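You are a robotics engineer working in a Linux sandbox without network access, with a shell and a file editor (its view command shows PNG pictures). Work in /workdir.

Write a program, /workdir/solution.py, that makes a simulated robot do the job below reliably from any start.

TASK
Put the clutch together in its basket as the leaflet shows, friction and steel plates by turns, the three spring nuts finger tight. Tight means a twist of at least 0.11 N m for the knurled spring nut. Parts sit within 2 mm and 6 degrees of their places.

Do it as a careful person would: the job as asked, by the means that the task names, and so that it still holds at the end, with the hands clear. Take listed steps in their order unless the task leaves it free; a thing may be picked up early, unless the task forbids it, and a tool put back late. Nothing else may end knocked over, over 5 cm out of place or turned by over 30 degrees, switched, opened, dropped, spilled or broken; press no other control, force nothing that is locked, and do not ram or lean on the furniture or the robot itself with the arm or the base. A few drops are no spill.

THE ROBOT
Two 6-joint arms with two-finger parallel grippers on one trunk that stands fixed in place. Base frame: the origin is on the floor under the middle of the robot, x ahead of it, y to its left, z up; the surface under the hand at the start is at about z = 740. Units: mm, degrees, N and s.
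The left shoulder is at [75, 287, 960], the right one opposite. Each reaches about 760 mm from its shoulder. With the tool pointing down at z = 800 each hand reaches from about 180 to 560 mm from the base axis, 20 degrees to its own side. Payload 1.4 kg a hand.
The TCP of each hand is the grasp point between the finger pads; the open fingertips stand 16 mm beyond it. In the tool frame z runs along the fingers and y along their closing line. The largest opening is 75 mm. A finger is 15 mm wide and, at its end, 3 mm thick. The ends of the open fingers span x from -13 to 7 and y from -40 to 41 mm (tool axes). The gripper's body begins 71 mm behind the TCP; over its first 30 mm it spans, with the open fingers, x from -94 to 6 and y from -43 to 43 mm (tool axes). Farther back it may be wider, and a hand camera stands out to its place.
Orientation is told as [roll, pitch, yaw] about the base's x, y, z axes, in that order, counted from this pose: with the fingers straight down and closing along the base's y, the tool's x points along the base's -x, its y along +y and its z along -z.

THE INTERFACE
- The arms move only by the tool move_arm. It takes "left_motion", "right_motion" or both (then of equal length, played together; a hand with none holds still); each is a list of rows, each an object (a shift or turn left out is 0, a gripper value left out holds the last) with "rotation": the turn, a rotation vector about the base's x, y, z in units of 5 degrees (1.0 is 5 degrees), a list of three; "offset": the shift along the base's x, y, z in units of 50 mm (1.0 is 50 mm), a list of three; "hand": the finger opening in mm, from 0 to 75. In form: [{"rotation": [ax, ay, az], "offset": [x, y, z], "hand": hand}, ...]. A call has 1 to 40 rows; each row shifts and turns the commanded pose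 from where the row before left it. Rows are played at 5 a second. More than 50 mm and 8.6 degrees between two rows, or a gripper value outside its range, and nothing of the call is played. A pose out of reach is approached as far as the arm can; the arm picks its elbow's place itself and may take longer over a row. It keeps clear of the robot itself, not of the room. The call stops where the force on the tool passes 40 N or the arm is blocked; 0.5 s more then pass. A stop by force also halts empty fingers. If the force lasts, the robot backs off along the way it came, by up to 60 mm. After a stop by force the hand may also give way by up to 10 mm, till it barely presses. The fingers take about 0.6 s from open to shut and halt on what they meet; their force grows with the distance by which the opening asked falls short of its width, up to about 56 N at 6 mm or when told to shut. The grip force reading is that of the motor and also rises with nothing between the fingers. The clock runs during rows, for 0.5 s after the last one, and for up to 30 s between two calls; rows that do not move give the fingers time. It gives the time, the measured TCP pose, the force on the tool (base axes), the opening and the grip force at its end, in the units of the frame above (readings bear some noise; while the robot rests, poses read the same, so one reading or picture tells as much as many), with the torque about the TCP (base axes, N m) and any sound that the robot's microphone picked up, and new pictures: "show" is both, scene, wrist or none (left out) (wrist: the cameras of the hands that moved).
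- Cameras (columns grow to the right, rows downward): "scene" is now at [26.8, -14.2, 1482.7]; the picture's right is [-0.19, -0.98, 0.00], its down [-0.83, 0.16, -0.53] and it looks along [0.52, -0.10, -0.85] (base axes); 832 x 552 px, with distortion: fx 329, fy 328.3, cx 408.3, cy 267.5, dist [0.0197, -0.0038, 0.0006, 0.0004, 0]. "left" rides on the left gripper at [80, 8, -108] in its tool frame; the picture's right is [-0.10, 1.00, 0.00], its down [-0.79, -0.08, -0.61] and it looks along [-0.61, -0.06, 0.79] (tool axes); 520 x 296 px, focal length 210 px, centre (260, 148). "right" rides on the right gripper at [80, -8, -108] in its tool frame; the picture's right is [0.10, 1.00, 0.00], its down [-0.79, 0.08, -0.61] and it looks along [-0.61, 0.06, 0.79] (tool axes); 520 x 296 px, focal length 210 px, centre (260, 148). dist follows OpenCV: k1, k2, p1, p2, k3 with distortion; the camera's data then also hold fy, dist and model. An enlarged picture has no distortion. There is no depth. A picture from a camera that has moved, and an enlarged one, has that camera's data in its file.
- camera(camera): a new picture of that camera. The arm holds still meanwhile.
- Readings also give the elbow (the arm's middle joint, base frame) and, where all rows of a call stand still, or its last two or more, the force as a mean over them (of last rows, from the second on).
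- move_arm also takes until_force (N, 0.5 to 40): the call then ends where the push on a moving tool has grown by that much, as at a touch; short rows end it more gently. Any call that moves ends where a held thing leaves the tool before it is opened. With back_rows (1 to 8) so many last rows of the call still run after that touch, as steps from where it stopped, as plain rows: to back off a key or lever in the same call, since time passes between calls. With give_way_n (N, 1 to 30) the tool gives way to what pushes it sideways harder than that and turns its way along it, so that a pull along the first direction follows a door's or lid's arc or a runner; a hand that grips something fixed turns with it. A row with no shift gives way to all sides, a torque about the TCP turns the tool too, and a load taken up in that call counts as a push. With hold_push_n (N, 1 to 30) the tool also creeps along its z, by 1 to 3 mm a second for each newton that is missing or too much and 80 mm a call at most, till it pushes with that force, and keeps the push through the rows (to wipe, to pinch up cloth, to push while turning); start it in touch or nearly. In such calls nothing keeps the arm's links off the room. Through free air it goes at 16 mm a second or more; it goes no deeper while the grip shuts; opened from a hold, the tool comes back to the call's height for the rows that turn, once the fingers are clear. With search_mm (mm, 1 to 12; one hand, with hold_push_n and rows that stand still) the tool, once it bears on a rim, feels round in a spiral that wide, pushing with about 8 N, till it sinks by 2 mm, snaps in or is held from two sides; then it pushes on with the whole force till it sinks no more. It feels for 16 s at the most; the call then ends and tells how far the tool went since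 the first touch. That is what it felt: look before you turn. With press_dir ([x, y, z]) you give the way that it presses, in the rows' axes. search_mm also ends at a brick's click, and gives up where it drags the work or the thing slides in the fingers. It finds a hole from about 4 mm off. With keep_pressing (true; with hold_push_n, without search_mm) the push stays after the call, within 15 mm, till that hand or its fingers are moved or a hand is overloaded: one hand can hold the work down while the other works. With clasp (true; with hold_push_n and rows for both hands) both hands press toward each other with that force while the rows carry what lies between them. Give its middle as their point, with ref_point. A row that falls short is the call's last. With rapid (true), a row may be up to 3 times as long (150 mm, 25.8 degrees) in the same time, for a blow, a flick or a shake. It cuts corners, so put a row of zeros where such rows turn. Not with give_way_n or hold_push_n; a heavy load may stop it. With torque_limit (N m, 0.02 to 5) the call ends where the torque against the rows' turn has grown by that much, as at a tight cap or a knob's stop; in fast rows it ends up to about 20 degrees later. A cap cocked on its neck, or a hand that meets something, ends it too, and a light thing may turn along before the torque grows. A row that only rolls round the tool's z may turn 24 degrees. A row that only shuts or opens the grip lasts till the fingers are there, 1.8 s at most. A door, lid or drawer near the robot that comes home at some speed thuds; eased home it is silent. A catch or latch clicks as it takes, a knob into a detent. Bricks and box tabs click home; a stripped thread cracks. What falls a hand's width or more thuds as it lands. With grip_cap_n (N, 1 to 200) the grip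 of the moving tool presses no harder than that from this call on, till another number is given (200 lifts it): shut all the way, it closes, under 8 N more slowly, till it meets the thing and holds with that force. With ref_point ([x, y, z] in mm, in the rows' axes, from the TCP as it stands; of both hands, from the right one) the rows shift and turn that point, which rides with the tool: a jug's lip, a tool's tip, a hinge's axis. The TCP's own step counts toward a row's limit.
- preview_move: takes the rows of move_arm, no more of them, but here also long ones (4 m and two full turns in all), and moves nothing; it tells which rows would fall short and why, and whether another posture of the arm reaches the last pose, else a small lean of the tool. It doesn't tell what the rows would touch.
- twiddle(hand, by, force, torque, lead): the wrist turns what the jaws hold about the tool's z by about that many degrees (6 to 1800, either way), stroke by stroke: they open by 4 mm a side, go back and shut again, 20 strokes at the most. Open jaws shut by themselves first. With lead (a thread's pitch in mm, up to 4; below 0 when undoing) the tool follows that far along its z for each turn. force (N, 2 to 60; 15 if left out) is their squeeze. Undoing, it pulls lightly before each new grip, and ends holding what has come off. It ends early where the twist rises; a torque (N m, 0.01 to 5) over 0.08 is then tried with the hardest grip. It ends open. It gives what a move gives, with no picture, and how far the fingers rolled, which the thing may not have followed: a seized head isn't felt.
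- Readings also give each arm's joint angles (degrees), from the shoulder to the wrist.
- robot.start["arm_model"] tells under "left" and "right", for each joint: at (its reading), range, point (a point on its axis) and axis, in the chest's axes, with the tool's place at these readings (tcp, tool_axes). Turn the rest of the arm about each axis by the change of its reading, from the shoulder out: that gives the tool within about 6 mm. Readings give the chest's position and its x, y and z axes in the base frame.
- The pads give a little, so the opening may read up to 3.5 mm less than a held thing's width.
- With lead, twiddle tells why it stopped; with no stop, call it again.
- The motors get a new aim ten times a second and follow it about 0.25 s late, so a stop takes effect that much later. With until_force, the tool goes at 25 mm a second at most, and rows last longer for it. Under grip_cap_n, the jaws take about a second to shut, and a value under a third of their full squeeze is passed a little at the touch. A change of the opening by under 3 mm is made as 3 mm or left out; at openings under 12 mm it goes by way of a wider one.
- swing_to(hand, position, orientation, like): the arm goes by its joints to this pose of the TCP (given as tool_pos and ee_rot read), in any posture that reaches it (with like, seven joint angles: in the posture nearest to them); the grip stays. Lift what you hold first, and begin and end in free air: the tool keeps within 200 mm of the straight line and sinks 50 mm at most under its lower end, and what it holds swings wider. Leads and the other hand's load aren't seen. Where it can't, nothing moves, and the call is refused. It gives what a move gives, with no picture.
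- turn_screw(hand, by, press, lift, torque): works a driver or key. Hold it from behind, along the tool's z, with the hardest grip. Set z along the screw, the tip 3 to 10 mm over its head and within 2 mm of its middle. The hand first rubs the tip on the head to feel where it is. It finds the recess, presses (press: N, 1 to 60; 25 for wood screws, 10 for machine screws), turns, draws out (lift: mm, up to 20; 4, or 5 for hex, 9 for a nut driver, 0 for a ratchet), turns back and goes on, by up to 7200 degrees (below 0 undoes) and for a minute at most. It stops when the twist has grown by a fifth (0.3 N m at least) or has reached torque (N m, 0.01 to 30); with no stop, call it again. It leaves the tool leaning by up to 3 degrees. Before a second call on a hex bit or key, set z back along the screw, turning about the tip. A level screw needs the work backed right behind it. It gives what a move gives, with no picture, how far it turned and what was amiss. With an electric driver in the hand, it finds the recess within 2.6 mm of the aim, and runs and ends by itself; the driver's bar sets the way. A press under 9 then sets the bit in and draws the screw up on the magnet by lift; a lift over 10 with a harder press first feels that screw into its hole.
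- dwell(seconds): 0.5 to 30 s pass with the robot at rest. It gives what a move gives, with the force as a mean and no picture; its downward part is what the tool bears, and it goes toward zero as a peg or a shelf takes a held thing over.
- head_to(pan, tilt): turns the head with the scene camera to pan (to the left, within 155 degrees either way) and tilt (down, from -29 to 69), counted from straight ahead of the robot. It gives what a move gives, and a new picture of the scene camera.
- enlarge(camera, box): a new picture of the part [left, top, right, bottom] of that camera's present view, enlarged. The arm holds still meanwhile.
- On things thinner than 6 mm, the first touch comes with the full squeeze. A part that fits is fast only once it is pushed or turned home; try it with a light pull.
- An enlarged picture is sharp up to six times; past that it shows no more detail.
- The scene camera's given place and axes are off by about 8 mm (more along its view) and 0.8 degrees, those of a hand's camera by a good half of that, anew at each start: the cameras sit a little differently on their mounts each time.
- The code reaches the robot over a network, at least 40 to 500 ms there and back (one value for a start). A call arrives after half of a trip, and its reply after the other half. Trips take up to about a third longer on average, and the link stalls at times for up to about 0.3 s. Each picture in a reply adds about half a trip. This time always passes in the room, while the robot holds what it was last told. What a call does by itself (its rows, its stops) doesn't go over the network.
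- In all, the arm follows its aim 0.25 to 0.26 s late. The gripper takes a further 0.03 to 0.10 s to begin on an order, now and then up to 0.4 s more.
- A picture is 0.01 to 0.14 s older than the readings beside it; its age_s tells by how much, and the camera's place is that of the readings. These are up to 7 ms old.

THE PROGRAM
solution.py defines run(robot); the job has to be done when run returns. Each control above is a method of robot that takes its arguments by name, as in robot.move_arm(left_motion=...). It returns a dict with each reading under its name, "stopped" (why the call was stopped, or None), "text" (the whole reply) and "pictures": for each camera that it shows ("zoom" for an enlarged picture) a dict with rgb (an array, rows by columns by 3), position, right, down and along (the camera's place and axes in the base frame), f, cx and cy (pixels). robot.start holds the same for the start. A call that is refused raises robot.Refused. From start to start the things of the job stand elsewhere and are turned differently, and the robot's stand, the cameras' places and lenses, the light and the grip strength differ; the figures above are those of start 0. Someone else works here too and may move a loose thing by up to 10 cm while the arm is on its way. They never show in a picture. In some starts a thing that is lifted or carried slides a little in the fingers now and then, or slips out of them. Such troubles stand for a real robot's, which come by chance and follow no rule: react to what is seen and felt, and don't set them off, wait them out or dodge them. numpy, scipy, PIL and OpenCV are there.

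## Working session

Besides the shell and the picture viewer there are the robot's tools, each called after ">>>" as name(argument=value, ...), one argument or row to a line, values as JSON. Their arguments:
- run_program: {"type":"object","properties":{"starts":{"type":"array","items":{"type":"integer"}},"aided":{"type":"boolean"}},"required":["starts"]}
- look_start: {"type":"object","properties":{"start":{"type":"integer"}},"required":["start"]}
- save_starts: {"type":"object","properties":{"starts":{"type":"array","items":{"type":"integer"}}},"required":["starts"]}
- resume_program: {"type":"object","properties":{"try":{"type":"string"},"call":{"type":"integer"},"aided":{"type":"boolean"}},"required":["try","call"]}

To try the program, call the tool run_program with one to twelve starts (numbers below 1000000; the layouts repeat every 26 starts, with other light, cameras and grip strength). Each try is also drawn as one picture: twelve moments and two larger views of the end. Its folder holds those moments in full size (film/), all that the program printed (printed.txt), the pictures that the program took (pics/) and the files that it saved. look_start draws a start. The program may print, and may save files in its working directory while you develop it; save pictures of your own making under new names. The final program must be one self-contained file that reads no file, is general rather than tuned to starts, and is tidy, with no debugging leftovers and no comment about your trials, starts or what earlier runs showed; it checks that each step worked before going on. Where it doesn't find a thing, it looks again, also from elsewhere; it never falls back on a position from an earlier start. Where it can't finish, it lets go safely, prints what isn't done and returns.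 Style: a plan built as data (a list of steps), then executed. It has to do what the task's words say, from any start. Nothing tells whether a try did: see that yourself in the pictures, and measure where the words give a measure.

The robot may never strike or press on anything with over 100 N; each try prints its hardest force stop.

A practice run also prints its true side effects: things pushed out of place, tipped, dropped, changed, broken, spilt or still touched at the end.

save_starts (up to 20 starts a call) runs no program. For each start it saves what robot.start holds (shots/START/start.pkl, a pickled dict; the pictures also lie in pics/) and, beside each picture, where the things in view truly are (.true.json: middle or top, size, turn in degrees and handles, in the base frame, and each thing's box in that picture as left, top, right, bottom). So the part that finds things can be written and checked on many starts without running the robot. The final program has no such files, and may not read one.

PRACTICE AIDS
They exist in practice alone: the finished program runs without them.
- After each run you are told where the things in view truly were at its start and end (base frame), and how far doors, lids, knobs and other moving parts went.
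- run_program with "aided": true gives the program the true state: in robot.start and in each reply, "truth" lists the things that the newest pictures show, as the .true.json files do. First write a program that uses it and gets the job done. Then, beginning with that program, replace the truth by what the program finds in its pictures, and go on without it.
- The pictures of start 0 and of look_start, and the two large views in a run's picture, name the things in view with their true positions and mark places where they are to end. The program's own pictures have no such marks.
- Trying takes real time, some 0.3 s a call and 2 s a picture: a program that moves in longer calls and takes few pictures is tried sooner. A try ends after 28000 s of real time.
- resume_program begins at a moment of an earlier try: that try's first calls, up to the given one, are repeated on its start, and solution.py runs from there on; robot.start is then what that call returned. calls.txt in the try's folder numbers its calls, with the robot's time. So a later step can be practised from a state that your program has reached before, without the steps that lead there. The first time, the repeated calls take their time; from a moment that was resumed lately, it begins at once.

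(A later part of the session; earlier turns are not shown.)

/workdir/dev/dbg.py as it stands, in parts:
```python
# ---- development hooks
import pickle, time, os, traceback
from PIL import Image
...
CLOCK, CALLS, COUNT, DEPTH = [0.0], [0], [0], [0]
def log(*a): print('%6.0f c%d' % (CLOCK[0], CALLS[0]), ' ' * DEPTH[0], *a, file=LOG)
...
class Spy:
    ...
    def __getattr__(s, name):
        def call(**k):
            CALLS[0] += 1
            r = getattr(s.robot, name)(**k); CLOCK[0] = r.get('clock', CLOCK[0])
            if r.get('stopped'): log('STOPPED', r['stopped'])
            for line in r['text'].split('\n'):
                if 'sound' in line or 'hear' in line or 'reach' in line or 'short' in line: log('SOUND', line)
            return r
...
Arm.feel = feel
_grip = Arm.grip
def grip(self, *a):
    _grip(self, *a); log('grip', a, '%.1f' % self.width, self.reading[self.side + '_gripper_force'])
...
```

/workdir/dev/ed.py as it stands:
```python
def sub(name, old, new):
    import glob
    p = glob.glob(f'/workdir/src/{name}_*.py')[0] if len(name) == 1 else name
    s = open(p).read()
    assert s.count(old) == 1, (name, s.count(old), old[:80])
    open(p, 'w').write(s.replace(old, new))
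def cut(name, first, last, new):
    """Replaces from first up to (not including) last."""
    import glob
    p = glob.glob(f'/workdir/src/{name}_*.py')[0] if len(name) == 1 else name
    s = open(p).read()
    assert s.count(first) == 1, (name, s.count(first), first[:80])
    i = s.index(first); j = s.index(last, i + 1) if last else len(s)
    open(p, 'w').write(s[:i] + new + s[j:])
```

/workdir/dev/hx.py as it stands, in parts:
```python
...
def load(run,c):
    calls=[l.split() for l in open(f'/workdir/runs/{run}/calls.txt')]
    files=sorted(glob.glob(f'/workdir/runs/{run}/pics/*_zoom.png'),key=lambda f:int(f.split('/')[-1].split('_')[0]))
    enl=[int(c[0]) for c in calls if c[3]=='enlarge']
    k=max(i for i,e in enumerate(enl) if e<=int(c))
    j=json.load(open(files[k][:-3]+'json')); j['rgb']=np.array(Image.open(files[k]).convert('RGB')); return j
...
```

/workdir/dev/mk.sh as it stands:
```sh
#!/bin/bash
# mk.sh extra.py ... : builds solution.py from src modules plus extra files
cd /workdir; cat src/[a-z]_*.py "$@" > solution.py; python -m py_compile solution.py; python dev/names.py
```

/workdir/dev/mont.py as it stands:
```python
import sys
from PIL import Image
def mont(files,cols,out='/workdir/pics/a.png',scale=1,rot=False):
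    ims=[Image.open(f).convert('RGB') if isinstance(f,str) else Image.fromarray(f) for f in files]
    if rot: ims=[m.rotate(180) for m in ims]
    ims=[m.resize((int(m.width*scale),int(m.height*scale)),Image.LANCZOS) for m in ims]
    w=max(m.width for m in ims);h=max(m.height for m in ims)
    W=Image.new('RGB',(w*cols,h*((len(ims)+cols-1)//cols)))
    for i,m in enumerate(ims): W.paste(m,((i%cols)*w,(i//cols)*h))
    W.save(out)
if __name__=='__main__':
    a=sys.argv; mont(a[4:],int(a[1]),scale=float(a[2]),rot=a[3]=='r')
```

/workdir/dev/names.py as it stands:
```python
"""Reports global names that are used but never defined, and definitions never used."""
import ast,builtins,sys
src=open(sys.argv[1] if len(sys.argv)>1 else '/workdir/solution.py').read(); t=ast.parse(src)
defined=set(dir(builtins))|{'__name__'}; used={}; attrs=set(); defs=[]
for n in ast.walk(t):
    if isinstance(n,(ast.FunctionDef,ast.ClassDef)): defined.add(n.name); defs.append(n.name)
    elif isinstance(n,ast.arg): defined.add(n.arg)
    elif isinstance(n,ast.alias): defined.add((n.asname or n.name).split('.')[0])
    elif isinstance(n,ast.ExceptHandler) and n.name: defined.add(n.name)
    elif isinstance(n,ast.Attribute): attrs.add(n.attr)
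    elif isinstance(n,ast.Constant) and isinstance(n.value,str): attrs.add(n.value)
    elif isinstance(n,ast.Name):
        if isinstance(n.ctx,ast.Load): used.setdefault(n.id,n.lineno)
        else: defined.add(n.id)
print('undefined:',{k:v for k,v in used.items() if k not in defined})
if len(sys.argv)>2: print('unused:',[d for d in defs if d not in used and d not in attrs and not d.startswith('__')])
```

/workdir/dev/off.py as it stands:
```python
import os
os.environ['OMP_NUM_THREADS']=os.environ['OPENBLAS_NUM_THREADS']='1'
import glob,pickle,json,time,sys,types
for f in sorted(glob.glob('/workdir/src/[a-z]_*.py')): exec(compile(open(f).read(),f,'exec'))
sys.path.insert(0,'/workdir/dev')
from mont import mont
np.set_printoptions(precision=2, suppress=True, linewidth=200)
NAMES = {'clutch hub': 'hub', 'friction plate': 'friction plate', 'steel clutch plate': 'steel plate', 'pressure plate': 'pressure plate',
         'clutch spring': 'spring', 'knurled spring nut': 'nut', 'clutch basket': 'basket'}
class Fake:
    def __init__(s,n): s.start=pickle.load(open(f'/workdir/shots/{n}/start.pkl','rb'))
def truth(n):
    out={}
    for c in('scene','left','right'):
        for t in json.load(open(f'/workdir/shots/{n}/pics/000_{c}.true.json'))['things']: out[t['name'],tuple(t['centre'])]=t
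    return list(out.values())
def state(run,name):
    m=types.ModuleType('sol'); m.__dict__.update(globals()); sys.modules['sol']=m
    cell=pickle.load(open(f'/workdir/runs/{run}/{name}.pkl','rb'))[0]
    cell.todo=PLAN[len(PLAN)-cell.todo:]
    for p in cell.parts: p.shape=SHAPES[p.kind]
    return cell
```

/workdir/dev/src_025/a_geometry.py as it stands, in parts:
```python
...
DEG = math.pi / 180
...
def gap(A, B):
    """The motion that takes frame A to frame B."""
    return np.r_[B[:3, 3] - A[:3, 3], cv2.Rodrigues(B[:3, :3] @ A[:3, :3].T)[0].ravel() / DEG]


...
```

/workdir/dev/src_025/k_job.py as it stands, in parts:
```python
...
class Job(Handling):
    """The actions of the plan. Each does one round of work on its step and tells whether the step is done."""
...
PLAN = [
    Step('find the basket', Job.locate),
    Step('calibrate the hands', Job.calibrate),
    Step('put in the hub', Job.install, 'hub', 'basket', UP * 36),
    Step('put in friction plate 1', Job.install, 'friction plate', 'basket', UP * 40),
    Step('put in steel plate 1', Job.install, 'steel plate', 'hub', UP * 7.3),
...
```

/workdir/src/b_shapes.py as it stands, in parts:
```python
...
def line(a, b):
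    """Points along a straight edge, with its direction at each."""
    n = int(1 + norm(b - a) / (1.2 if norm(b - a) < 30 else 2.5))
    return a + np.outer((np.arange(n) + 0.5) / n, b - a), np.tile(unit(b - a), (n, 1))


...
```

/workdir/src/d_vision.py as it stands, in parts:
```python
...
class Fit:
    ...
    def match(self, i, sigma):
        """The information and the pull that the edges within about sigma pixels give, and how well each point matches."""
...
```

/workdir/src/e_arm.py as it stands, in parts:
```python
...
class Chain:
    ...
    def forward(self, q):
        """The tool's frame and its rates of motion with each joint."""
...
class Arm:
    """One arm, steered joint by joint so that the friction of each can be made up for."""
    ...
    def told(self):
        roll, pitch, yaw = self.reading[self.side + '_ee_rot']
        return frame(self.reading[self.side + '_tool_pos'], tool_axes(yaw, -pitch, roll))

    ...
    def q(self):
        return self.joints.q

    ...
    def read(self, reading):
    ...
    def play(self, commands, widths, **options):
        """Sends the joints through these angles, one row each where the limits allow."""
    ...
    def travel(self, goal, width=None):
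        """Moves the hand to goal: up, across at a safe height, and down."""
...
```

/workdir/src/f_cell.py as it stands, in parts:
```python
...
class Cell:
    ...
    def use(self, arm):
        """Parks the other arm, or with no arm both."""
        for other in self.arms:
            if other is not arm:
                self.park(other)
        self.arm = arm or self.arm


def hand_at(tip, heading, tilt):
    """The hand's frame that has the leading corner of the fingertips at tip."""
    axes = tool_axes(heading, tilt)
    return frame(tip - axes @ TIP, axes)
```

View /workdir/runs/027_start11/film.png

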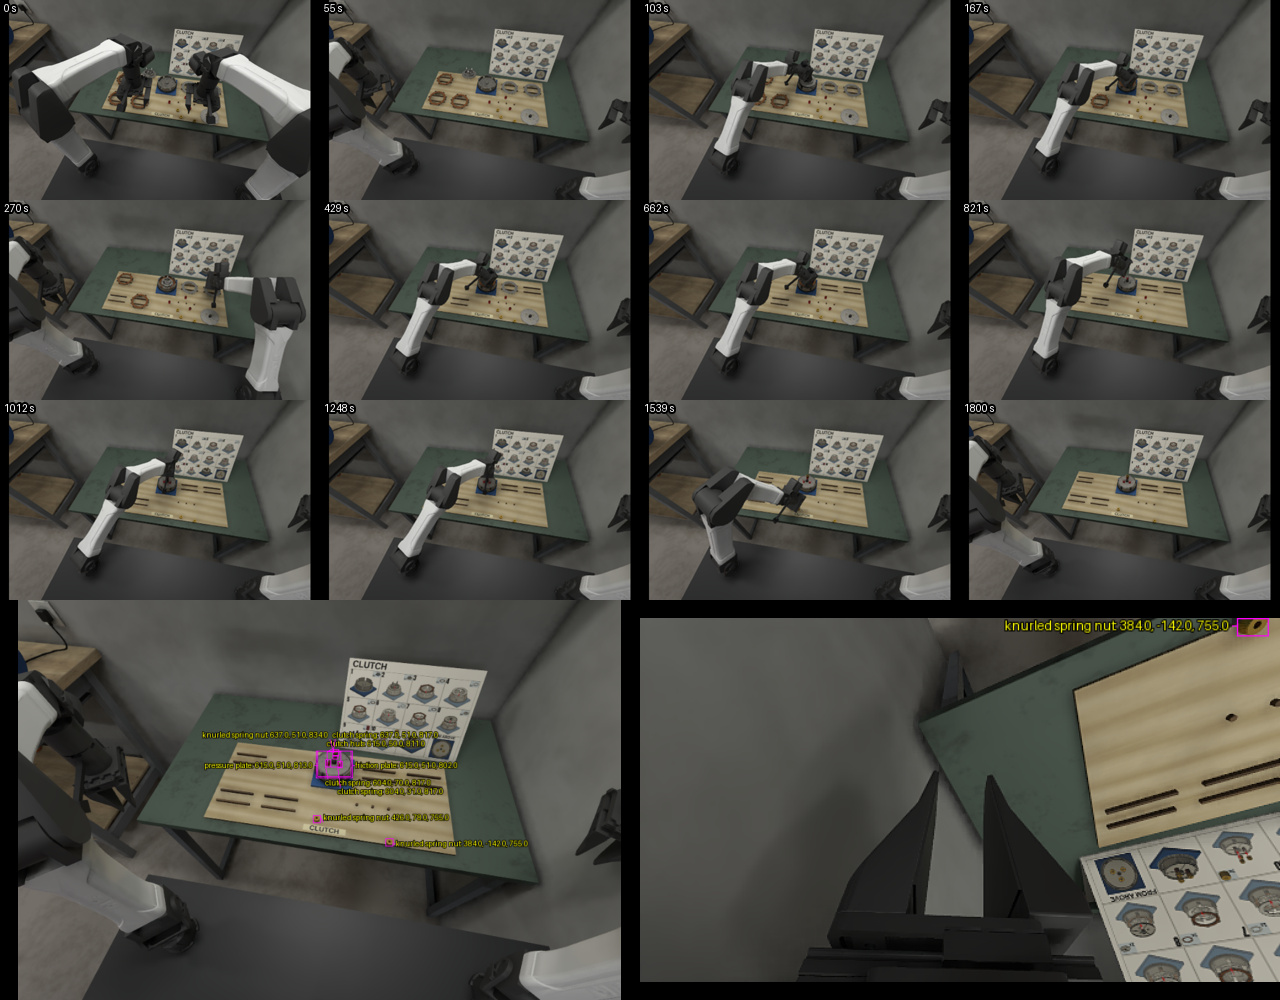

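```bash
cd /workdir && cat > dev/y3.py <<'E'

def run(robot):
    robot = Spy(robot); job = Job(robot); job.use(None)
    arm = job.arms[1]
    def go(path, **k):
        try: arm.play(path, [None] * len(path), **k)
        except Mishap as m: log('MISHAP', m, arm.reading['text'][:300].replace('\n', ' | '))
    def line_to(a, b, step=6.0):
        n = int(1 + np.abs(b - a).max() / step); return [a + (b - a) * (i + 1) / n for i in range(n)]
    ref = np.array([25., 20, 90, 20, 90, 0])
    def home(frm, tag):
        go(line_to(frm, ref + 4) + line_to(ref + 4, ref, 1.5) + [ref] * 2)
        log(tag, 'q-ref', arm.q - ref, 'cart', gap(arm.command, arm.told()))
    home(arm.q, 'first'); home(ref, 'again')
    for step in (3.0, 10.0):
        for e in (40, 30, 24, 19, 14):
            far = np.array([25., 82 - e * 0.62, e, 45, 90, 0])
            go(line_to(ref, far, step))
            q0 = arm.q.copy(); t = arm.reading['text']
            arm.read(robot.dwell(seconds=1.0))
            log('  far', e, step, arm.hand.place, 'q-cmd', q0 - far, 'settles', arm.q - q0, 'true elbow', arm.reading['right_joint angles'][3], t[:60].replace('\n', '|'))
            home(far, 'back')
    T = arm.chain.forward(ref)[0]
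    R = T[:3, :3] @ np.diag([-1., 1, -1])
    rpy = [math.atan2(R[2, 1], R[2, 2]) / DEG, -math.asin(R[2, 0]) / DEG, math.atan2(R[1, 0], R[0, 0]) / DEG]
    r = robot.swing_to(hand='right', position=[float(v) for v in T[:3, 3]], orientation=rpy)
    arm.read(r); log('swing', r['text'][:400].replace('\n', '|'), arm.q - ref); arm.command = T
    home(ref, 'after swing')
    r = robot.enlarge(camera='right', box=[0, 0, 520, 296]); log(list(r.keys()))
    log(robot.robot.preview_move(right_motion=[{'offset': [-2, 2, -3]}]))
    arm.travel(hand_at(np.array([600, 40, 900.]), 30, 46))
    try: job.use(job.arms[0])
    except Mishap as m: log('MISHAP', m, arm.reading['text'].replace('\n', ' | '))
    log('parked', arm.q, arm.reading['text'].replace('\n', ' | '))
E
dev/mk.sh dev/dbg.py dev/y3.py
```

```text
undefined: {}
```

>>> run_program(
  starts=[11],
)

```text
start 11: the program ran to its end; ended at 117 s after 40 calls; force stops 0; side effects: none; picture: runs/028_start11/film.png
truly, at the start (base frame, mm): clutch hub middle [719.0, 196.0, 774.0], turned 89.0 degrees; friction plate middle [630.0, 355.0, 760.0], turned -90.0 degrees; steel clutch plate middle [630.0, -105.0, 759.0], turned -90.0 degrees; friction plate middle [465.0, 355.0, 760.0], turned -90.0 degrees; steel clutch plate middle [630.0, -255.0, 759.0], turned -90.0 degrees; friction plate middle [465.0, 205.0, 760.0], turned -90.0 degrees; pressure plate middle [430.0, -231.0, 759.0], turned 92.0 degrees; clutch spring middle [488.0, 17.0, 759.0], turned -25.0 degrees; clutch spring middle [540.0, -83.0, 759.0], turned -78.0 degrees; clutch spring middle [461.0, -113.0, 759.0], turned -17.0 degrees; knurled spring nut middle [440.0, -40.0, 755.0], turned -90.0 degrees; knurled spring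 nut middle [398.0, -63.0, 755.0], turned 121.0 degrees; knurled spring nut middle [384.0, -142.0, 755.0], turned 18.0 degrees; clutch parts board middle [545.0, 50.0, 749.0], turned -90.0 degrees; clutch basket middle [615.0, 50.0, 778.0], turned -90.0 degrees
truly, at the end (base frame, mm): clutch hub middle [719.0, 196.0, 774.0], turned 89.0 degrees; friction plate middle [630.0, 355.0, 760.0], turned -90.0 degrees; steel clutch plate middle [630.0, -105.0, 759.0], turned -90.0 degrees; friction plate middle [465.0, 355.0, 760.0], turned -90.0 degrees; steel clutch plate middle [630.0, -255.0, 759.0], turned -90.0 degrees; friction plate middle [465.0, 205.0, 760.0], turned -90.0 degrees; pressure plate middle [430.0, -231.0, 759.0], turned 92.0 degrees; clutch spring middle [488.0, 17.0, 759.0], turned -25.0 degrees; clutch spring middle [540.0, -83.0, 759.0], turned -78.0 degrees; clutch spring middle [461.0, -113.0, 759.0], turned -17.0 degrees; knurled spring nut middle [440.0, -40.0, 755.0], turned -90.0 degrees; knurled spring nut middle [398.0, -63.0, 755.0], turned 121.0 degrees; knurled spring nut middle [384.0, -142.0, 755.0], turned 18.0 degrees
```

```bash
cd /workdir && cut -c1-1100 runs/028_start11/log.txt
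```

```text
    12 c3  first q-ref [0.17 1.17 0.57 0.66 0.63 0.56] cart [ -3.6   -1.56 -15.84  -1.01   2.18  -0.68]
    14 c4  again q-ref [0.29 1.2  0.25 0.95 0.77 0.51] cart [ -3.6   -0.86 -14.64  -1.13   2.12  -0.63]
    20 c6    far 40 3.0 [607.7  -43.94 920.9 ] q-cmd [ 0.15 -2.06  2.79 -1.83  0.21  0.25] settles [ 0.02  0.14 -0.08 -0.06  0.01  0.01] true elbow 42.7 clock: 17.9|left_tool_pos: [259.0, 468.7, 989.8]|left_ee_rot
    23 c7  back q-ref [0.21 0.82 1.08 0.6  0.56 0.32] cart [ -5.5   -2.06 -16.24  -1.17   2.21  -0.43]
    30 c9    far 30 3.0 [633.42 -32.07 923.7 ] q-cmd [ 0.06 -0.83  0.31 -0.58  0.2   0.1 ] settles [ 0.07  0.08 -0.36  0.18  0.04  0.05] true elbow 30.1 clock: 28.0|left_tool_pos: [259.0, 468.6, 989.8]|left_ee_rot
    33 c10  back q-ref [0.33 1.07 0.34 0.99 0.73 0.47] cart [ -4.3   -0.66 -14.24  -1.13   2.12  -0.53]
    40 c12    far 24 3.0 [645.49 -25.91 921.9 ] q-cmd [ 0.18 -1.06  0.98 -1.15  0.25  0.24] settles [-0.    0.05 -0.14  0.09 -0.   -0.  ] true elbow 25.7 clock: 38.6|left_tool_pos: [259.0, 468.6, 989.8]|left_ee_rot
    44 c13  back q-ref [0.3  0.89 0.89 0.42 0.83 0.65] cart [ -4.4   -1.16 -15.04  -0.98   1.97  -0.75]
    51 c15    far 19 3.0 [653.45 -22.22 922.2 ] q-cmd [ 0.17 -2.8   4.34 -2.76  0.3   0.37] settles [ 0.   -0.41  0.8  -0.49  0.   -0.  ] true elbow 23.7 clock: 49.6|left_tool_pos: [259.0, 468.6, 989.8]|left_ee_rot
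    56 c16  back q-ref [0.24 1.42 0.11 0.58 0.56 0.68] cart [ -2.     0.24 -14.54  -0.76   1.96  -0.63]
    63 c18    far 14 3.0 [659.49 -19.04 922.4 ] q-cmd [ 0.06 -5.95 10.34 -5.51  0.13  0.28] settles [ 0.   -0.17  0.42 -0.24  0.    0.  ] true elbow 24.8 clock: 61.3|left_tool_pos: [259.0, 468.6, 989.8]|left_ee_rot
    67 c19  back q-ref [0.28 0.9  0.79 0.31 0.47 0.5 ] cart [ -4.    -0.16 -14.14  -0.78   1.84  -0.4 ]
    71 c21    far 40 10.0 [608.78 -43.18 921.8 ] q-cmd [ 0.22 -1.65  2.15 -1.8   0.45  0.3 ] settles [-0.    0.01 -0.06  0.05 -0.   -0.  ] true elbow 42.3 clock: 69.1|left_tool_pos: [259.0, 468.6, 989.8]|left_ee_rot
    74 c22  back q-ref [0.05 1.24 0.31 0.55 0.42 0.55] cart [ -2.1   -1.36 -14.34  -0.76   1.96  -0.63]
    78 c24    far 30 10.0 [633.26 -31.45 923.3 ] q-cmd [-0.01 -1.11  0.9  -1.09  0.12  0.33] settles [ 0.02 -0.2   0.36 -0.25  0.09  0.09] true elbow 31.0 clock: 76.3|left_tool_pos: [259.0, 468.6, 989.8]|left_ee_rot
    82 c25  back q-ref [0.32 0.93 0.68 0.59 0.44 0.67] cart [ -4.7    0.14 -14.34  -0.74   2.08  -0.45]
    85 c27    far 24 10.0 [645.58 -25.64 923.3 ] q-cmd [ 0.11 -1.04  0.7  -0.89  0.25  0.34] settles [ 0.02  0.15 -0.38  0.13  0.01  0.01] true elbow 24.8 clock: 83.8|left_tool_pos: [259.0, 468.6, 989.8]|left_ee_rot
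    89 c28  back q-ref [0.31 0.66 0.99 0.46 0.99 0.79] cart [ -4.8   -1.66 -13.84  -0.94   1.88  -0.95]
    93 c30    far 19 10.0 [654.97 -22.28 924.1 ] q-cmd [ 0.19 -0.45 -0.75 -0.13  0.54  0.31] settles [ 0.01 -0.61  1.2  -0.69  0.01  0.01] true elbow 19.6 clock: 91.8|left_tool_pos: [259.0, 468.6, 989.8]|left_ee_rot
    98 c31  back q-ref [0.44 1.08 0.9  0.42 0.8  0.82] cart [ -5.     0.14 -16.74  -0.94   2.2   -0.7 ]
   102 c33    far 14 10.0 [662.08 -17.25 924.9 ] q-cmd [ 0.21 -2.41  3.03 -2.03  0.48  0.58] settles [ 0.02 -0.18  0.3  -0.23  0.02  0.01] true elbow 17.9 clock: 99.9|left_tool_pos: [259.0, 468.6, 989.8]|left_ee_rot
   106 c34  back q-ref [0.03 0.66 1.38 0.06 0.7  0.8 ] cart [ -4.3   -3.26 -15.54  -0.75   1.96  -1.03]
   107 c35  swing clock: 106.7|left_tool_pos: [259.0, 468.6, 989.8]|left_ee_rot: [-0.1, -0.3, 35.2]|left_contact_force: [2.7, 1.8, 2.4]|left_moment: [0.0, 0.08, -0.04]|left_width: 75.0|left_gripper_force: 0.2|left_joint angles: [-39.6, 6.8, 0.0, 95.1, 77.8, 89.8, -4.4]|left_elbow: [100.1, 333.0, 1222.0]|right_tool_pos: [526.9, -82.6, 982.5]|right_ee_rot: [0.1, -48.7, 24.3]|right_contact_force: [-1.5, -0.5, -3.1]|ri [0.07 0.72 0.47 0.11 0.47 0.49]
   109 c36  after swing q-ref [0.11 1.4  0.23 0.97 0.42 0.19] cart [ -3.2   -1.56 -16.24  -1.22   2.3   -0.33]
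   109 c37  ['stopped', 'text', '1.00 times; it has an f, cx and cy of its own', 'pictures']
   109 c37  {'stopped': None, 'text': 'every row is in reach', 'every row is in reach': '', 'pictures': {}}
   116 c39  STOPPED stopped in row 24 (right hand): the arm was blocked; the commanded pose is now the measured one
   116 c39  MISHAP stopped in row 24 (right hand): the arm was blocked; the commanded pose is now the measured one clock: 116.5 | left_tool_pos: [258.5, 468.2, 989.7] | left_ee_rot: [-0.1, -0.1, 35.1] | left_contact_force: [0.8, -0.2, -0.3] | left_moment: [0.01, -0.01, 0.01] | left_width: 75.0 | left_gripper_force: 0.1 | left_joint angles: [-39.6, 6.9, 0.0, 95.1, 77.9, 89.9, -4.5] | left_elbow: [100.1, 333.0, 1222.0] | right_tool_pos: [294.7, -453.1, 986.1] | right_ee_rot: [3.2, -2.7, -26.8] | right_contact_force: [-2.8, 4.3, -1.4] | right_moment: [0.03, 0.0, -0.07] | right_width: 75.0 | right_gripper_force: 0.1 | right_joint angles: [-34.1, 9.2, 0.0, 92.9, 75.7, 86.5, -7.2] | right_elbow: [111.0, -334.9, 1221.0] | right joints allow a turn about the tool's z of: [130.0, -110.0] | the right forearm leant on something, up to 19 N | chest position: [-0.0, 0.2, 959.9] | chest axes: [[1.0, -0.0001, 0.0], [0.0001, 1.0, 0.0], [0.0, 0.0, 1.0]] | head pan, tilt: [10.0, 56.2] | stops so far: 1 | stopped in row 24 (right hand): the arm was blocked; the commanded pose is now the measured one
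   116 c39  parked [-34.06   9.22  92.83  75.67  86.49  -7.29] clock: 116.5 | left_tool_pos: [258.5, 468.2, 989.7] | left_ee_rot: [-0.1, -0.1, 35.1] | left_contact_force: [0.8, -0.2, -0.3] | left_moment: [0.01, -0.01, 0.01] | left_width: 75.0 | left_gripper_force: 0.1 | left_joint angles: [-39.6, 6.9, 0.0, 95.1, 77.9, 89.9, -4.5] | left_elbow: [100.1, 333.0, 1222.0] | right_tool_pos: [294.7, -453.1, 986.1] | right_ee_rot: [3.2, -2.7, -26.8] | right_contact_force: [-2.8, 4.3, -1.4] | right_moment: [0.03, 0.0, -0.07] | right_width: 75.0 | right_gripper_force: 0.1 | right_joint angles: [-34.1, 9.2, 0.0, 92.9, 75.7, 86.5, -7.2] | right_elbow: [111.0, -334.9, 1221.0] | right joints allow a turn about the tool's z of: [130.0, -110.0] | the right forearm leant on something, up to 19 N | chest position: [-0.0, 0.2, 959.9] | chest axes: [[1.0, -0.0001, 0.0], [0.0001, 1.0, 0.0], [0.0, 0.0, 1.0]] | head pan, tilt: [10.0, 56.2] | stops so far: 1 | stopped in row 24 (right hand): the arm was blocked; the commanded pose is now the measured one
```

```bash
cd /workdir && PYTHONPATH=dev python - <<'E'
from ed import *
sub('/workdir/dev/dbg.py', """                if 'sound' in line or 'hear' in line or 'reach' in line or 'short' in line: log('SOUND', line)""",
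"""                if not re.match(r'(clock|left_|right_|chest|head pan|stops so|stopped|.* joints allow|.*times; it has|picture|zoom)', line): log('SOUND', line[:200])""")
sub('/workdir/dev/dbg.py', "import pickle, time, os, traceback", "import pickle, time, os, traceback, re")
sub('/workdir/dev/dbg.py', "_grip = Arm.grip\n", """RES = open('res.txt', 'w', buffering=1)
_play = Arm.play
def play(self, commands, widths, **k):
    q0 = self.q
    try: _play(self, commands, widths, **k)
    finally:
        c = np.array(commands)
        print(CALLS[0], self.side[0], len(c), *np.round(np.r_[self.q, self.q - c[-1], self.q - q0, self.bias, c[:, 2].min(), np.abs(np.diff(np.vstack([q0, c]), axis=0)).max()], 2), file=RES)
Arm.play = play
_grip = Arm.grip
""")
E
cat > dev/y4.py <<'E'

del PLAN[6:]
E
dev/mk.sh dev/dbg.py dev/y4.py
python - <<'E'
import pickle,glob,numpy as np
for f in sorted(glob.glob('/workdir/shots/*/start.pkl'),key=lambda f:int(f.split('/')[-2])):
    s=pickle.load(open(f,'rb')); print(f.split('/')[-2],s['left_tool_pos'],s['right_tool_pos'],s['head pan, tilt'])
E
```

```text
undefined: {}
0 [267.1, 72.6, 980.6] [310.5, -245.0, 979.9] [-11.0, 58.2]
1 [317.4, 100.4, 980.7] [326.2, -222.0, 1006.2] [-6.9, 56.4]
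2 [262.3, 75.9, 980.6] [292.4, -162.4, 1019.8] [2.0, 59.3]
3 [275.2, 12.9, 981.3] [329.1, -272.1, 979.2] [-17.7, 61.2]
4 [273.1, -0.2, 981.7] [311.5, -244.9, 979.8] [-15.3, 59.7]
5 [310.1, 123.7, 980.9] [242.8, -485.4, 978.9] [8.1, 53.9]
6 [287.0, 423.7, 978.3] [321.1, -229.6, 980.0] [4.7, 53.3]
7 [278.8, 435.6, 1007.0] [299.5, -144.1, 979.3] [-0.4, 56.0]
8 [307.9, 130.5, 980.9] [296.2, -152.9, 979.3] [-9.1, 57.4]
9 [274.4, 14.4, 1003.4] [296.8, -260.9, 1003.6] [-9.1, 55.3]
10 [295.9, 398.5, 976.9] [325.9, -258.6, 980.2] [-8.3, 55.5]
11 [298.5, 149.2, 1003.8] [317.3, -107.4, 980.5] [10.0, 56.2]
12 [320.0, 105.3, 979.7] [292.7, -159.2, 979.3] [-1.6, 58.7]
```

>>> run_program(
  starts=[1,11],
)

```text
start 1: the program ran to its end; ended at 309 s after 188 calls; force stops 0; side effects: none; picture: runs/029_start1/film.png
truly, at the start (base frame, mm): clutch hub middle [704.0, 169.0, 775.0], turned 11.0 degrees; friction plate middle [630.0, 305.0, 760.0], turned -90.0 degrees; steel clutch plate middle [630.0, -155.0, 759.0], turned -90.0 degrees; friction plate middle [465.0, 305.0, 760.0], turned -90.0 degrees; steel clutch plate middle [630.0, -305.0, 759.0], turned -90.0 degrees; friction plate middle [465.0, 155.0, 760.0], turned -90.0 degrees; pressure plate middle [404.0, -379.0, 759.0], turned 54.0 degrees; clutch spring middle [500.0, -90.0, 759.0], turned -90.0 degrees; clutch spring middle [537.0, -129.0, 759.0], turned -13.0 degrees; clutch spring middle [480.0, -190.0, 759.0], turned -172.0 degrees; knurled spring nut middle [405.0, -78.0, 755.0], turned -132.0 degrees; knurled spring nut middle [440.0, -116.0, 755.0], turned -94.0 degrees; knurled spring nut middle [424.0, -207.0, 755.0], turned 6.0 degrees; clutch parts board middle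 [545.0, 0.0, 749.0], turned -90.0 degrees; clutch basket middle [615.0, 0.0, 778.0], turned -90.0 degrees
truly, at the end (base frame, mm): clutch hub middle [615.0, 0.0, 811.0], turned 31.0 degrees; friction plate middle [615.0, 0.0, 791.0], turned -150.0 degrees; steel clutch plate middle [615.0, 1.0, 793.0], turned -29.0 degrees; friction plate middle [614.0, -1.0, 796.0], turned -150.0 degrees; steel clutch plate middle [630.0, -305.0, 759.0], turned -90.0 degrees; friction plate middle [465.0, 155.0, 760.0], turned -90.0 degrees; pressure plate middle [404.0, -379.0, 759.0], turned 54.0 degrees; clutch spring middle [500.0, -90.0, 759.0], turned -90.0 degrees; clutch spring middle [537.0, -129.0, 759.0], turned -13.0 degrees; clutch spring middle [480.0, -190.0, 759.0], turned -172.0 degrees; knurled spring nut middle [405.0, -78.0, 755.0], turned -132.0 degrees; knurled spring nut middle [440.0, -116.0, 755.0], turned -94.0 degrees; knurled spring nut middle [424.0, -207.0, 755.0], turned 6.0 degrees; clutch basket middle [615.0, 0.0, 778.0], turned -90.0 degrees; clutch parts board middle [545.0, 0.0, 749.0], turned -90.0 degrees; leaflet middle [845.0, -207.0, 873.0], turned -85.0 degrees
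Done: find the basket
Done: calibrate the hands
Done: put in the hub
Done: put in friction plate 1
Done: put in steel plate 1
Done: put in friction plate 2

start 11: the program ran to its end; ended at 346 s after 261 calls; force stops 0; side effects: none; picture: runs/029_start11/film.png
truly, at the start (base frame, mm): clutch hub middle [719.0, 196.0, 774.0], turned 89.0 degrees; friction plate middle [630.0, 355.0, 760.0], turned -90.0 degrees; steel clutch plate middle [630.0, -105.0, 759.0], turned -90.0 degrees; friction plate middle [465.0, 355.0, 760.0], turned -90.0 degrees; steel clutch plate middle [630.0, -255.0, 759.0], turned -90.0 degrees; friction plate middle [465.0, 205.0, 760.0], turned -90.0 degrees; pressure plate middle [430.0, -231.0, 759.0], turned 92.0 degrees; clutch spring middle [488.0, 17.0, 759.0], turned -25.0 degrees; clutch spring middle [540.0, -83.0, 759.0], turned -78.0 degrees; clutch spring middle [461.0, -113.0, 759.0], turned -17.0 degrees; knurled spring nut middle [440.0, -40.0, 755.0], turned -90.0 degrees; knurled spring nut middle [398.0, -63.0, 755.0], turned 121.0 degrees; knurled spring nut middle [384.0, -142.0, 755.0], turned 18.0 degrees; clutch parts board middle [545.0, 50.0, 749.0], turned -90.0 degrees; clutch basket middle [615.0, 50.0, 778.0], turned -90.0 degrees
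truly, at the end (base frame, mm): clutch hub middle [615.0, 50.0, 811.0], turned 31.0 degrees; friction plate middle [615.0, 50.0, 796.0], turned -90.0 degrees; steel clutch plate middle [616.0, 50.0, 793.0], turned -30.0 degrees; friction plate middle [615.0, 50.0, 791.0], turned -150.0 degrees; steel clutch plate middle [630.0, -255.0, 759.0], turned -90.0 degrees; friction plate middle [465.0, 205.0, 760.0], turned -90.0 degrees; pressure plate middle [430.0, -231.0, 759.0], turned 92.0 degrees; clutch spring middle [488.0, 17.0, 759.0], turned -25.0 degrees; clutch spring middle [540.0, -83.0, 759.0], turned -78.0 degrees; clutch spring middle [461.0, -113.0, 759.0], turned -17.0 degrees; knurled spring nut middle [440.0, -40.0, 755.0], turned -90.0 degrees; knurled spring nut middle [398.0, -63.0, 755.0], turned 121.0 degrees; knurled spring nut middle [384.0, -142.0, 755.0], turned 18.0 degrees; clutch basket middle [615.0, 50.0, 778.0], turned -90.0 degrees; clutch parts board middle [545.0, 50.0, 749.0], turned -90.0 degrees; leaflet middle [837.0, -162.0, 873.0], turned -92.0 degrees
Done: find the basket
Done: calibrate the hands
Done: put in the hub
Done: put in friction plate 1
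Done: put in steel plate 1
put in friction plate 2: stopped in row 25 (right hand): the arm was blocked; the commanded pose is now the measured one
put in friction plate 2: the friction plate is not seen in the hand
Done: put in friction plate 2
```

```bash
cd /workdir; grep -h 'SOUND' runs/029_start*/log.txt | sed 's/.*SOUND//; s/[0-9.]\+/N/g' | sort | uniq -c; cat > dev/u3.py <<'E'
import sys,numpy as np
np.set_printoptions(precision=1,suppress=True,linewidth=200,floatmode='fixed')
run,side,a,b=sys.argv[1],sys.argv[2],int(sys.argv[3]),int(sys.argv[4])
for l in open(f'/workdir/runs/{run}/res.txt'):
    w=l.split(); v=np.array(w[3:],float)
    if w[1]==side and a<=int(w[0])<=b: print(w[0],'n'+w[2],np.round(v[1:4]).astype(int),'res',v[6:12],'mv',np.clip(v[13:16],-9,9),'b',v[19:22],'emin %.0f st %.0f'%(v[24],v[25]))
E
python dev/u3.py 029_start1 r 20 200; grep '=====\|take Move\|set_in\|let_go' runs/029_start1/log.txt | cut -c1-120
```

```text
     67  the right forearm leant on something, up to N N
20 n11 [51 64 27] res [-0.2 -0.9  0.2  0.7 -0.4 -0.1] mv [-4.3  9.0 -9.0] b [0.0 0.1 0.1] emin 47 st 6
22 n22 [13 89 81] res [ 0.1 -0.6 -0.2 -0.8  0.2  0.2] mv [-9.0  9.0  9.0] b [-0.0 -0.1  0.1] emin 62 st 4
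120 n22 [47 86  2] res [-0.3 -0.8 -0.7  1.2 -0.5 -0.1] mv [ 9.0 -3.5 -9.0] b [-0.1 -0.1  0.0] emin 82 st 5
122 n4 [57 79 -1] res [ 0.2 -1.2  1.0  0.7  0.3  0.5] mv [ 9.0 -7.2 -2.8] b [-0.1  0.1 -0.1] emin 78 st 3
124 n1 [57 79 -1] res [ 0.2 -0.1  0.2  0.9 -0.3  0.1] mv [-0.1  0.0 -0.5] b [-0.0 -0.2 -0.0] emin 79 st 1
125 n1 [57 79 -1] res [-0.1  0.0  0.2  0.1 -0.2  0.1] mv [ 0.0  0.1 -0.0] b [-0.0 -0.2 -0.1] emin 79 st 1
126 n1 [57 79 -1] res [-0.0 -0.0  0.1  0.1  0.1 -0.3] mv [-0.1 -0.0  0.0] b [-0.0 -0.2 -0.1] emin 79 st 1
127 n1 [57 79 -1] res [ 0.1  0.1  0.0  0.2  0.1 -0.4] mv [ 0.1 -0.1  0.2] b [-0.0 -0.2 -0.1] emin 79 st 0
129 n3 [59 78 -2] res [ 0.2 -1.0  0.5  0.7  0.6 -0.3] mv [ 1.7 -0.9 -0.6] b [-0.0 -0.2 -0.1] emin 77 st 2
131 n1 [59 78 -1] res [ 0.1 -0.1  0.3 -0.7  0.2 -0.1] mv [-0.1  0.2  0.7] b [-0.0 -0.1 -0.0] emin 78 st 1
132 n1 [59 78 -1] res [ 0.0  0.0  0.1  0.1  0.0 -0.3] mv [ 0.0 -0.1  0.1] b [-0.0 -0.1 -0.1] emin 78 st 1
133 n1 [59 78 -1] res [0.0 0.0 0.1 0.1 0.0 0.4] mv [-0.0 -0.0  0.0] b [-0.0 -0.1 -0.1] emin 78 st 1
136 n5 [54 77  4] res [ 0.2  1.7  0.8 -0.2  0.1  0.2] mv [-4.5 -0.6  5.6] b [-0.0 -0.1 -0.1] emin 76 st 2
138 n16 [55 63 21] res [-0.2 -0.9 -0.2  1.4  0.3  0.4] mv [ 0.8 -9.0  9.0] b [-0.1 -0.1 -0.1] emin 59 st 4
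141 n5 [57 66 17] res [-0.0 -1.0  0.4  0.9  1.0  0.6] mv [ 2.1  2.5 -4.5] b [-0.1 -0.1 -0.1] emin 64 st 2
144 n1 [57 65 17] res [-0.1  0.2  0.4  0.6  0.7 -0.2] mv [-0.0 -0.0  0.1] b [ 0.0 -0.3  0.1] emin 65 st 1
147 n30 [61 60 21] res [ 0.1 -1.0 -0.1 -0.6  0.1  0.2] mv [ 3.6 -5.7  4.4] b [ 0.0 -0.3  0.1] emin 58 st 3
150 n1 [61 60 21] res [-0.1 -0.1  0.3 -0.2  0.2  0.1] mv [-0.0  0.1 -0.1] b [ 0.0 -0.3  0.1] emin 59 st 0
152 n6 [58 55 29] res [ 0.1  1.5  0.6 -0.5  0.2  0.2] mv [-2.7 -4.5  7.9] b [ 0.0 -0.3  0.1] emin 55 st 2
155 n22 [13 89 82] res [ 0.1 -0.6 -0.3 -0.3 -0.3  0.2] mv [-9.0  9.0  9.0] b [-0.1 -0.2 -0.0] emin 52 st 5
     0 c0  ===== find the basket
     7 c4  ===== calibrate the hands
    43 c21  ===== put in the hub
    49 c29  take Move(2.1 hub(694.9 159.4 748.5 | 100.3 lean 0.1) left tilt 46 open 60 gc 1.1)
    82 c40  set_in left grip [. . .]
   141 c76  let_go left basket(603.7 -9.3 748.2 | -0.6 lean 0.1)
   147 c81  ===== put in friction plate 1
   147 c81  take Move(4.5 friction plate(622.1 296.8 757.2 | 59.4 lean 0.2) left tilt 41 open 28 gc 0.6)
   172 c99  set_in left grip [. . .]
   192 c113  let_go left basket(603.7 -9.3 748.0 | -0.6 lean 0.1)
   200 c118  ===== put in steel plate 1
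   200 c118  take Move(4.6 steel plate(617.3 -164.8 757.0 | -0.5 lean 0.1) right tilt 50 open 30 gc 1.6)
   231 c137  set_in right grip [. .]
   250 c149  let_go right hub(604.1 -9.1 784.0 | 0.1 lean 0.0)
   256 c154  ===== put in friction plate 2
   256 c154  take Move(4.5 friction plate(456.6 298.3 756.8 | -0.5 lean 0.2) left tilt 41 open 28 gc 0.6)
   280 c169  set_in left grip [. . .]
   301 c183  let_go left basket(603.8 -9.3 748.0 | -0.5 lean 0.1)
```

```bash
cd /workdir && python dev/u3.py 029_start1 l 26 80 | cut -c1-130; awk '/===== put in friction plate 1/{f=1} /===== put in friction plate 2/{f=0} f' runs/027_start1/log.txt | grep -v ' fit \|best of\|STOCK\|twist\|survey' | cut -c1-150; python - <<'E'
import sys; sys.argv=['x']
exec(open('/workdir/dev/off.py').read())
for run in ('027_start1','027_start7','027_start11'):
    for f in sorted(glob.glob(f'/workdir/runs/{run}/c*.pkl'))[3:12]:
        job=state(run,f[-9:-4]); print(run[4:],f[-9:-4],job.todo[0].title[7:],*[a.bias[1:5] for a in job.arms])
E
```

```text
30 n21 [55 61 20] res [-0.0 -1.3  0.3 -0.2 -0.1  0.0] mv [ 9.0 -9.0 -9.0] b [-0.0 -0.0  0.1] emin 58 st 4
32 n4 [65 51 21] res [-0.1 -1.0  0.8 -0.4 -0.4 -0.1] mv [ 9.0 -9.0  0.7] b [ 0.1 -0.2  0.3] emin 50 st 4
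34 n1 [66 51 19] res [0.0 0.1 0.2 0.1 0.3 0.2] mv [ 0.1 -0.1 -1.2] b [ 0.1 -0.3  0.2] emin 50 st 1
36 n6 [68 52 16] res [-0.1 -1.2  0.1  0.3 -0.6  0.4] mv [ 2.4  1.8 -3.7] b [ 0.1 -0.3  0.2] emin 51 st 1
39 n5 [65 50 21] res [-0.0  2.0  1.8  0.2 -0.2  0.1] mv [-3.1 -2.2  5.6] b [ 0.1 -0.3  0.2] emin 48 st 2
41 n13 [59 48 33] res [ 0.0 -0.4  0.5  1.6 -0.8 -0.4] mv [-6.1 -1.6  9.0] b [ 0.0 -0.5  0.4] emin 33 st 6
44 n5 [60 52 29] res [ 0.4 -0.4  0.2  1.9 -0.2 -0.2] mv [ 1.1  3.5 -4.7] b [ 0.1 -0.5  0.4] emin 49 st 3
47 n1 [60 52 29] res [ 0.3  0.7  0.8  1.4 -0.8  0.0] mv [-0.0 -0.1  0.3] b [ 0.0 -0.4  0.2] emin 51 st 2
48 n1 [60 52 29] res [ 0.1  0.7  0.8  1.1 -0.4 -0.4] mv [ 0.0 -0.0  0.1] b [ 0.0 -0.4  0.2] emin 51 st 1
49 n1 [60 52 29] res [ 0.0  0.8  0.8  1.1 -0.6 -0.4] mv [ 0.1 -0.1  0.0] b [ 0.0 -0.4  0.2] emin 51 st 1
50 n1 [60 52 29] res [ 0.0  0.7  0.9  1.0 -0.5 -0.3] mv [-0.0  0.1 -0.0] b [ 0.0 -0.4  0.2] emin 51 st 1
53 n1 [60 52 29] res [ 0.1  0.7  0.8  1.8 -0.1  0.5] mv [-0.0 -0.1 -0.2] b [ 0.0 -0.4  0.2] emin 51 st 2
54 n1 [60 52 29] res [ 0.1  0.7  0.7  1.3 -0.4 -0.4] mv [-0.0 -0.1  0.2] b [ 0.0 -0.4  0.2] emin 51 st 1
55 n1 [60 51 30] res [ 0.2  0.8  0.3  1.6 -0.5 -0.3] mv [ 0.1 -0.6  0.5] b [ 0.0 -0.4  0.2] emin 51 st 1
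56 n1 [60 51 29] res [-0.1 -0.3  1.0  0.9 -0.4 -0.0] mv [ 0.5  0.1 -0.1] b [ 0.0 -0.4  0.2] emin 50 st 1
59 n1 [60 51 29] res [ 0.2  0.7  0.2  2.0 -0.4  0.1] mv [-0.1 -0.6  0.0] b [ 0.0 -0.4  0.2] emin 50 st 2
60 n1 [60 51 29] res [ 0.1  0.7  0.2  1.1 -0.6 -0.2] mv [ 0.0  0.3 -0.1] b [ 0.0 -0.4  0.1] emin 51 st 1
61 n1 [60 51 29] res [0.2 0.8 0.8 1.1 0.0 0.3] mv [ 0.1 -0.1 -0.0] b [ 0.0 -0.3  0.1] emin 50 st 2
62 n1 [61 51 30] res [ 0.0  0.8  0.6  1.4 -0.5 -0.3] mv [ 0.1 -0.3  0.3] b [ 0.0 -0.3  0.1] emin 50 st 1
65 n30 [61 52 27] res [-0.0 -1.3  0.1 -0.4 -0.3 -0.4] mv [ 0.0  1.8 -2.9] b [ 0.0 -0.3  0.1] emin 49 st 3
68 n30 [60 53 27] res [ 0.1 -1.4  0.6 -0.9  0.1 -0.1] mv [-0.2  0.6  0.2] b [ 0.0 -0.3  0.1] emin 50 st 3
71 n30 [64 47 33] res [ 0.0 -0.5  0.7 -1.3 -0.6 -0.2] mv [ 3.3 -6.2  6.2] b [ 0.0 -0.3  0.1] emin 43 st 3
74 n30 [66 43 35] res [ 0.1 -0.7  0.2  0.0 -0.0 -0.3] mv [ 2.7 -3.5  1.9] b [ 0.0 -0.3  0.1] emin 39 st 4
77 n1 [66 43 35] res [0.1 0.0 0.2 0.0 0.0 0.0] mv [ 0.1 -0.1  0.1] b [ 0.0 -0.3  0.1] emin 43 st 0
79 n6 [67 34 45] res [ 0.2 -0.3  1.3 -0.8  0.4  0.3] mv [ 0.2 -8.8  9.0] b [ 0.0 -0.3  0.1] emin 33 st 2
   128 c69  ===== put in friction plate 1
   128 c69  take Move(4.5 friction plate(621.4 297.1 757.3 | 59.6 lean 0.2) left tilt 41 open 28 gc 0.6)
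   142 c76   aligned fingers [-0.1 -0.7 -1.4  0.6 -0.3  0.3]
   144 c78   aligned fingers [ 0.2 -0.6  0.4  0.3  0.  -0.1]
   146 c79   grip (0,) 17.8 57.5
   148 c81  take -> True
   148 c81  set_in left grip [. . .]
   150 c82   STOPPED stopped in row 4 (left hand): the held thing left the tool; the commanded pose is now the measured one
   150 c82   !! set_in Mishap stopped in row 4 (left hand): the held thing left the tool; the commanded pose is now the measured one
   150 c82  clear
   152 c83   grip (6.0,) 5.9 0.1
   153 c84  take_stock put in friction plate 1
   157 c99  take Move(5.0 friction plate(455.7 298.2 757.3 | -0.3 lean 0.1) left tilt 41 open 28 gc 0.6)
   190 c103   aligned fingers [-0.9  0.4 -0.6  0.1  0.2  0.1]
   192 c105   aligned fingers [ 0.2 -0.1 -0.2 -0.2  0.1 -0.1]
   194 c106   grip (0,) 17.8 56.9
   196 c108  take -> True
   196 c108  set_in left grip [. . .]
   220 c131   aligned friction plate [-0.2  0.5 -2.4 -0.1 -0.2 -0.2]
   220 c131   feel [ 0.4 -0.7 -5.   0.1  0.2  0.2] (1.2, 1.8, 1.3)
   228 c134   feel [ 1.3 -0.  -2.1 -1.6  2.  -1.3] (1.2, 1.8, 1.3)
   237 c137   worked True [-0.7  0.5 -0.6  3.2 -1.8 -2.1] in hand [-1.9 -1.7 -4.  -3.5  2.6  5.6]
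   237 c137   feel [ 1.4 -1.6 -0.5 -2.1 -0.4  2.1] (1.2, 1.8, 1.3)
   245 c140   worked True [-0.3 -0.7 -2.4  0.5  1.3 -0.2] in hand [-2.5 -0.5 -2.6 -3.4  3.4  4.6]
   245 c140  let_go left basket(603.9 -9.1 748.5 | -0.4 lean 0.1)
   249 c142   grip (22.9,) 22.6 0.1
   251 c143  inspect left put in friction plate 1 (603.6 -9.9 800.6 | -60.6 lean 1.5)
   251 c145  inspect -> friction plate(603.7 -9.6 788.6 | -0.4 lean 0.0)
   251 c145  LIES [-0.2 -0.5  0.1  0.  -0.1 -0. ] 0.62
   251 c145  ===== put in steel plate 1
   251 c145  take Move(4.0 steel plate(616.6 -315.0 757.5 | -0.4 lean 0.1) right tilt 46 open 30 gc 1.1)
   277 c160   aligned fingers [ 0.7  0.2 -1.1  0.4 -1.3  0.1]
   282 c165   aligned fingers [-1.3 -0.7 -0.5  0.2 -0.4 -0.1]
   284 c166   grip (0,) 19.2 57.2
   286 c168  take -> True
   286 c168  set_in right grip [. .]
   305 c186   aligned steel plate [ 0.3  0.5  1.5  1.2 -0.   0.2]
   305 c186   feel [ 0.7 -0.6 -7.   0.9  3.6 -0.1] (1.2, 1.8, 1.5)
   313 c189   worked True [ 0.5 -0.5  0.4  0.6 -0.2 -0.6] in hand [-1.4  0.   0.3  0.3  0.2 -0.3]
   313 c189  let_go right hub(604.4 -9.2 784.7 | 0.6 lean 0.1)
   317 c191   grip (24.7,) 25.2 0.1
   319 c192  inspect right put in steel plate 1 (604.9 -9.8 804.4 | 60.1 lean 7.3)
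   319 c194  inspect -> steel plate(604.4 -8.7 792.2 | 0.5 lean 0.1)
   319 c194  LIES [ 0.1  0.7  0.1 -0.1 -0.   0.2] 0.72
start1 c0069 friction plate 1 [-0.07 -0.41  0.22 -0.1 ] [-0.19  0.06 -0.02 -0.05]
start1 c0145 steel plate 1 [-0.14 -0.34  0.21 -0.22] [-0.19  0.06 -0.02 -0.05]
start1 c0194 friction plate 2 [-0.2  -0.36  0.16 -0.08] [ 0.41 -1.4   1.4   0.68]
start1 c0313 steel plate 2 [-0.32 -0.02  0.31 -0.  ] [ 0.25 -1.16  1.16  0.62]
start1 c0360 friction plate 3 [-0.22 -0.16  0.3   0.14] [ 0.48 -1.4   1.4   0.56]
start1 c0420 the pressure plate [-0.36  0.09  0.13  0.07] [ 0.35 -1.16  1.16  0.6 ]
start1 c0478 spring 1 [-0.29 -0.12  0.16 -0.09] [ 0.24 -1.22  1.4   0.84]
start1 c0517 spring 2 [-0.48  0.26 -0.15  0.03] [ 0.18 -0.98  1.16  0.82]
start1 c0551 spring 3 [-0.35  0.21 -0.05  0.03] [ 0.18 -0.98  1.16  0.82]
start7 c0090 friction plate 1 [ 0.24 -0.55  0.41  0.04] [-0.31  0.18  0.06 -0.04]
start7 c0129 steel plate 1 [-0.16 -0.03 -0.16 -0.1 ] [-0.31  0.18  0.06 -0.04]
start7 c0166 friction plate 2 [-0.35  0.21 -0.01  0.01] [-0.41  0.25 -0.34 -0.06]
start7 c0199 steel plate 2 [ 0.09 -0.56  0.43  0.3 ] [-0.49  0.38 -0.31  0.08]
start7 c0231 friction plate 3 [-0.1  -0.32  0.42  0.08] [-0.4   0.32 -0.26  0.02]
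start7 c0296 the pressure plate [-0.15 -0.14 -0.14  0.17] [-0.37  0.21 -0.1   0.17]
start7 c0325 spring 1 [-0.33  0.07 -0.07  0.27] [-0.59  0.47 -0.42  0.1 ]
start7 c0367 spring 2 [ 0.07 -0.65  0.16  0.23] [-0.58  0.57 -0.3   0.24]
start7 c0398 spring 3 [ 0.29 -1.29  0.62  0.43] [-0.58  0.57 -0.3   0.24]
start11 c0091 friction plate 1 [-0.06 -0.16  0.05  0.02] [-0.21  0.02  0.36  0.36]
start11 c0185 steel plate 1 [-0.29 -0.02  0.22 -0.04] [-0.21  0.02  0.36  0.36]
start11 c0239 friction plate 2 [-0.39  0.09  0.29  0.15] [ 0.19 -0.45 -0.02 -0.1 ]
start11 c0428 steel plate 2 [-0.04 -0.43  0.27  0.06] [ 0.09 -0.48 -0.22 -0.1 ]
start11 c0477 friction plate 3 [-0.12 -0.19  0.33 -0.09] [ 0.43 -1.14  0.28 -0.67]
start11 c0537 the pressure plate [ 0.68 -1.29  0.84 -0.08] [ 0.19 -1.12  0.04 -0.67]
start11 c0578 spring 1 [ 0.56 -1.05  0.64  0.03] [ 0.47 -1.15  0.35 -0.12]
start11 c0625 spring 2 [ 1.34 -1.4   1.4  -0.35] [ 0.25 -1.04  0.11 -0.12]
start11 c0650 spring 3 [ 1.29 -1.4   1.17 -0.53] [ 0.25 -1.04  0.11 -0.12]
```

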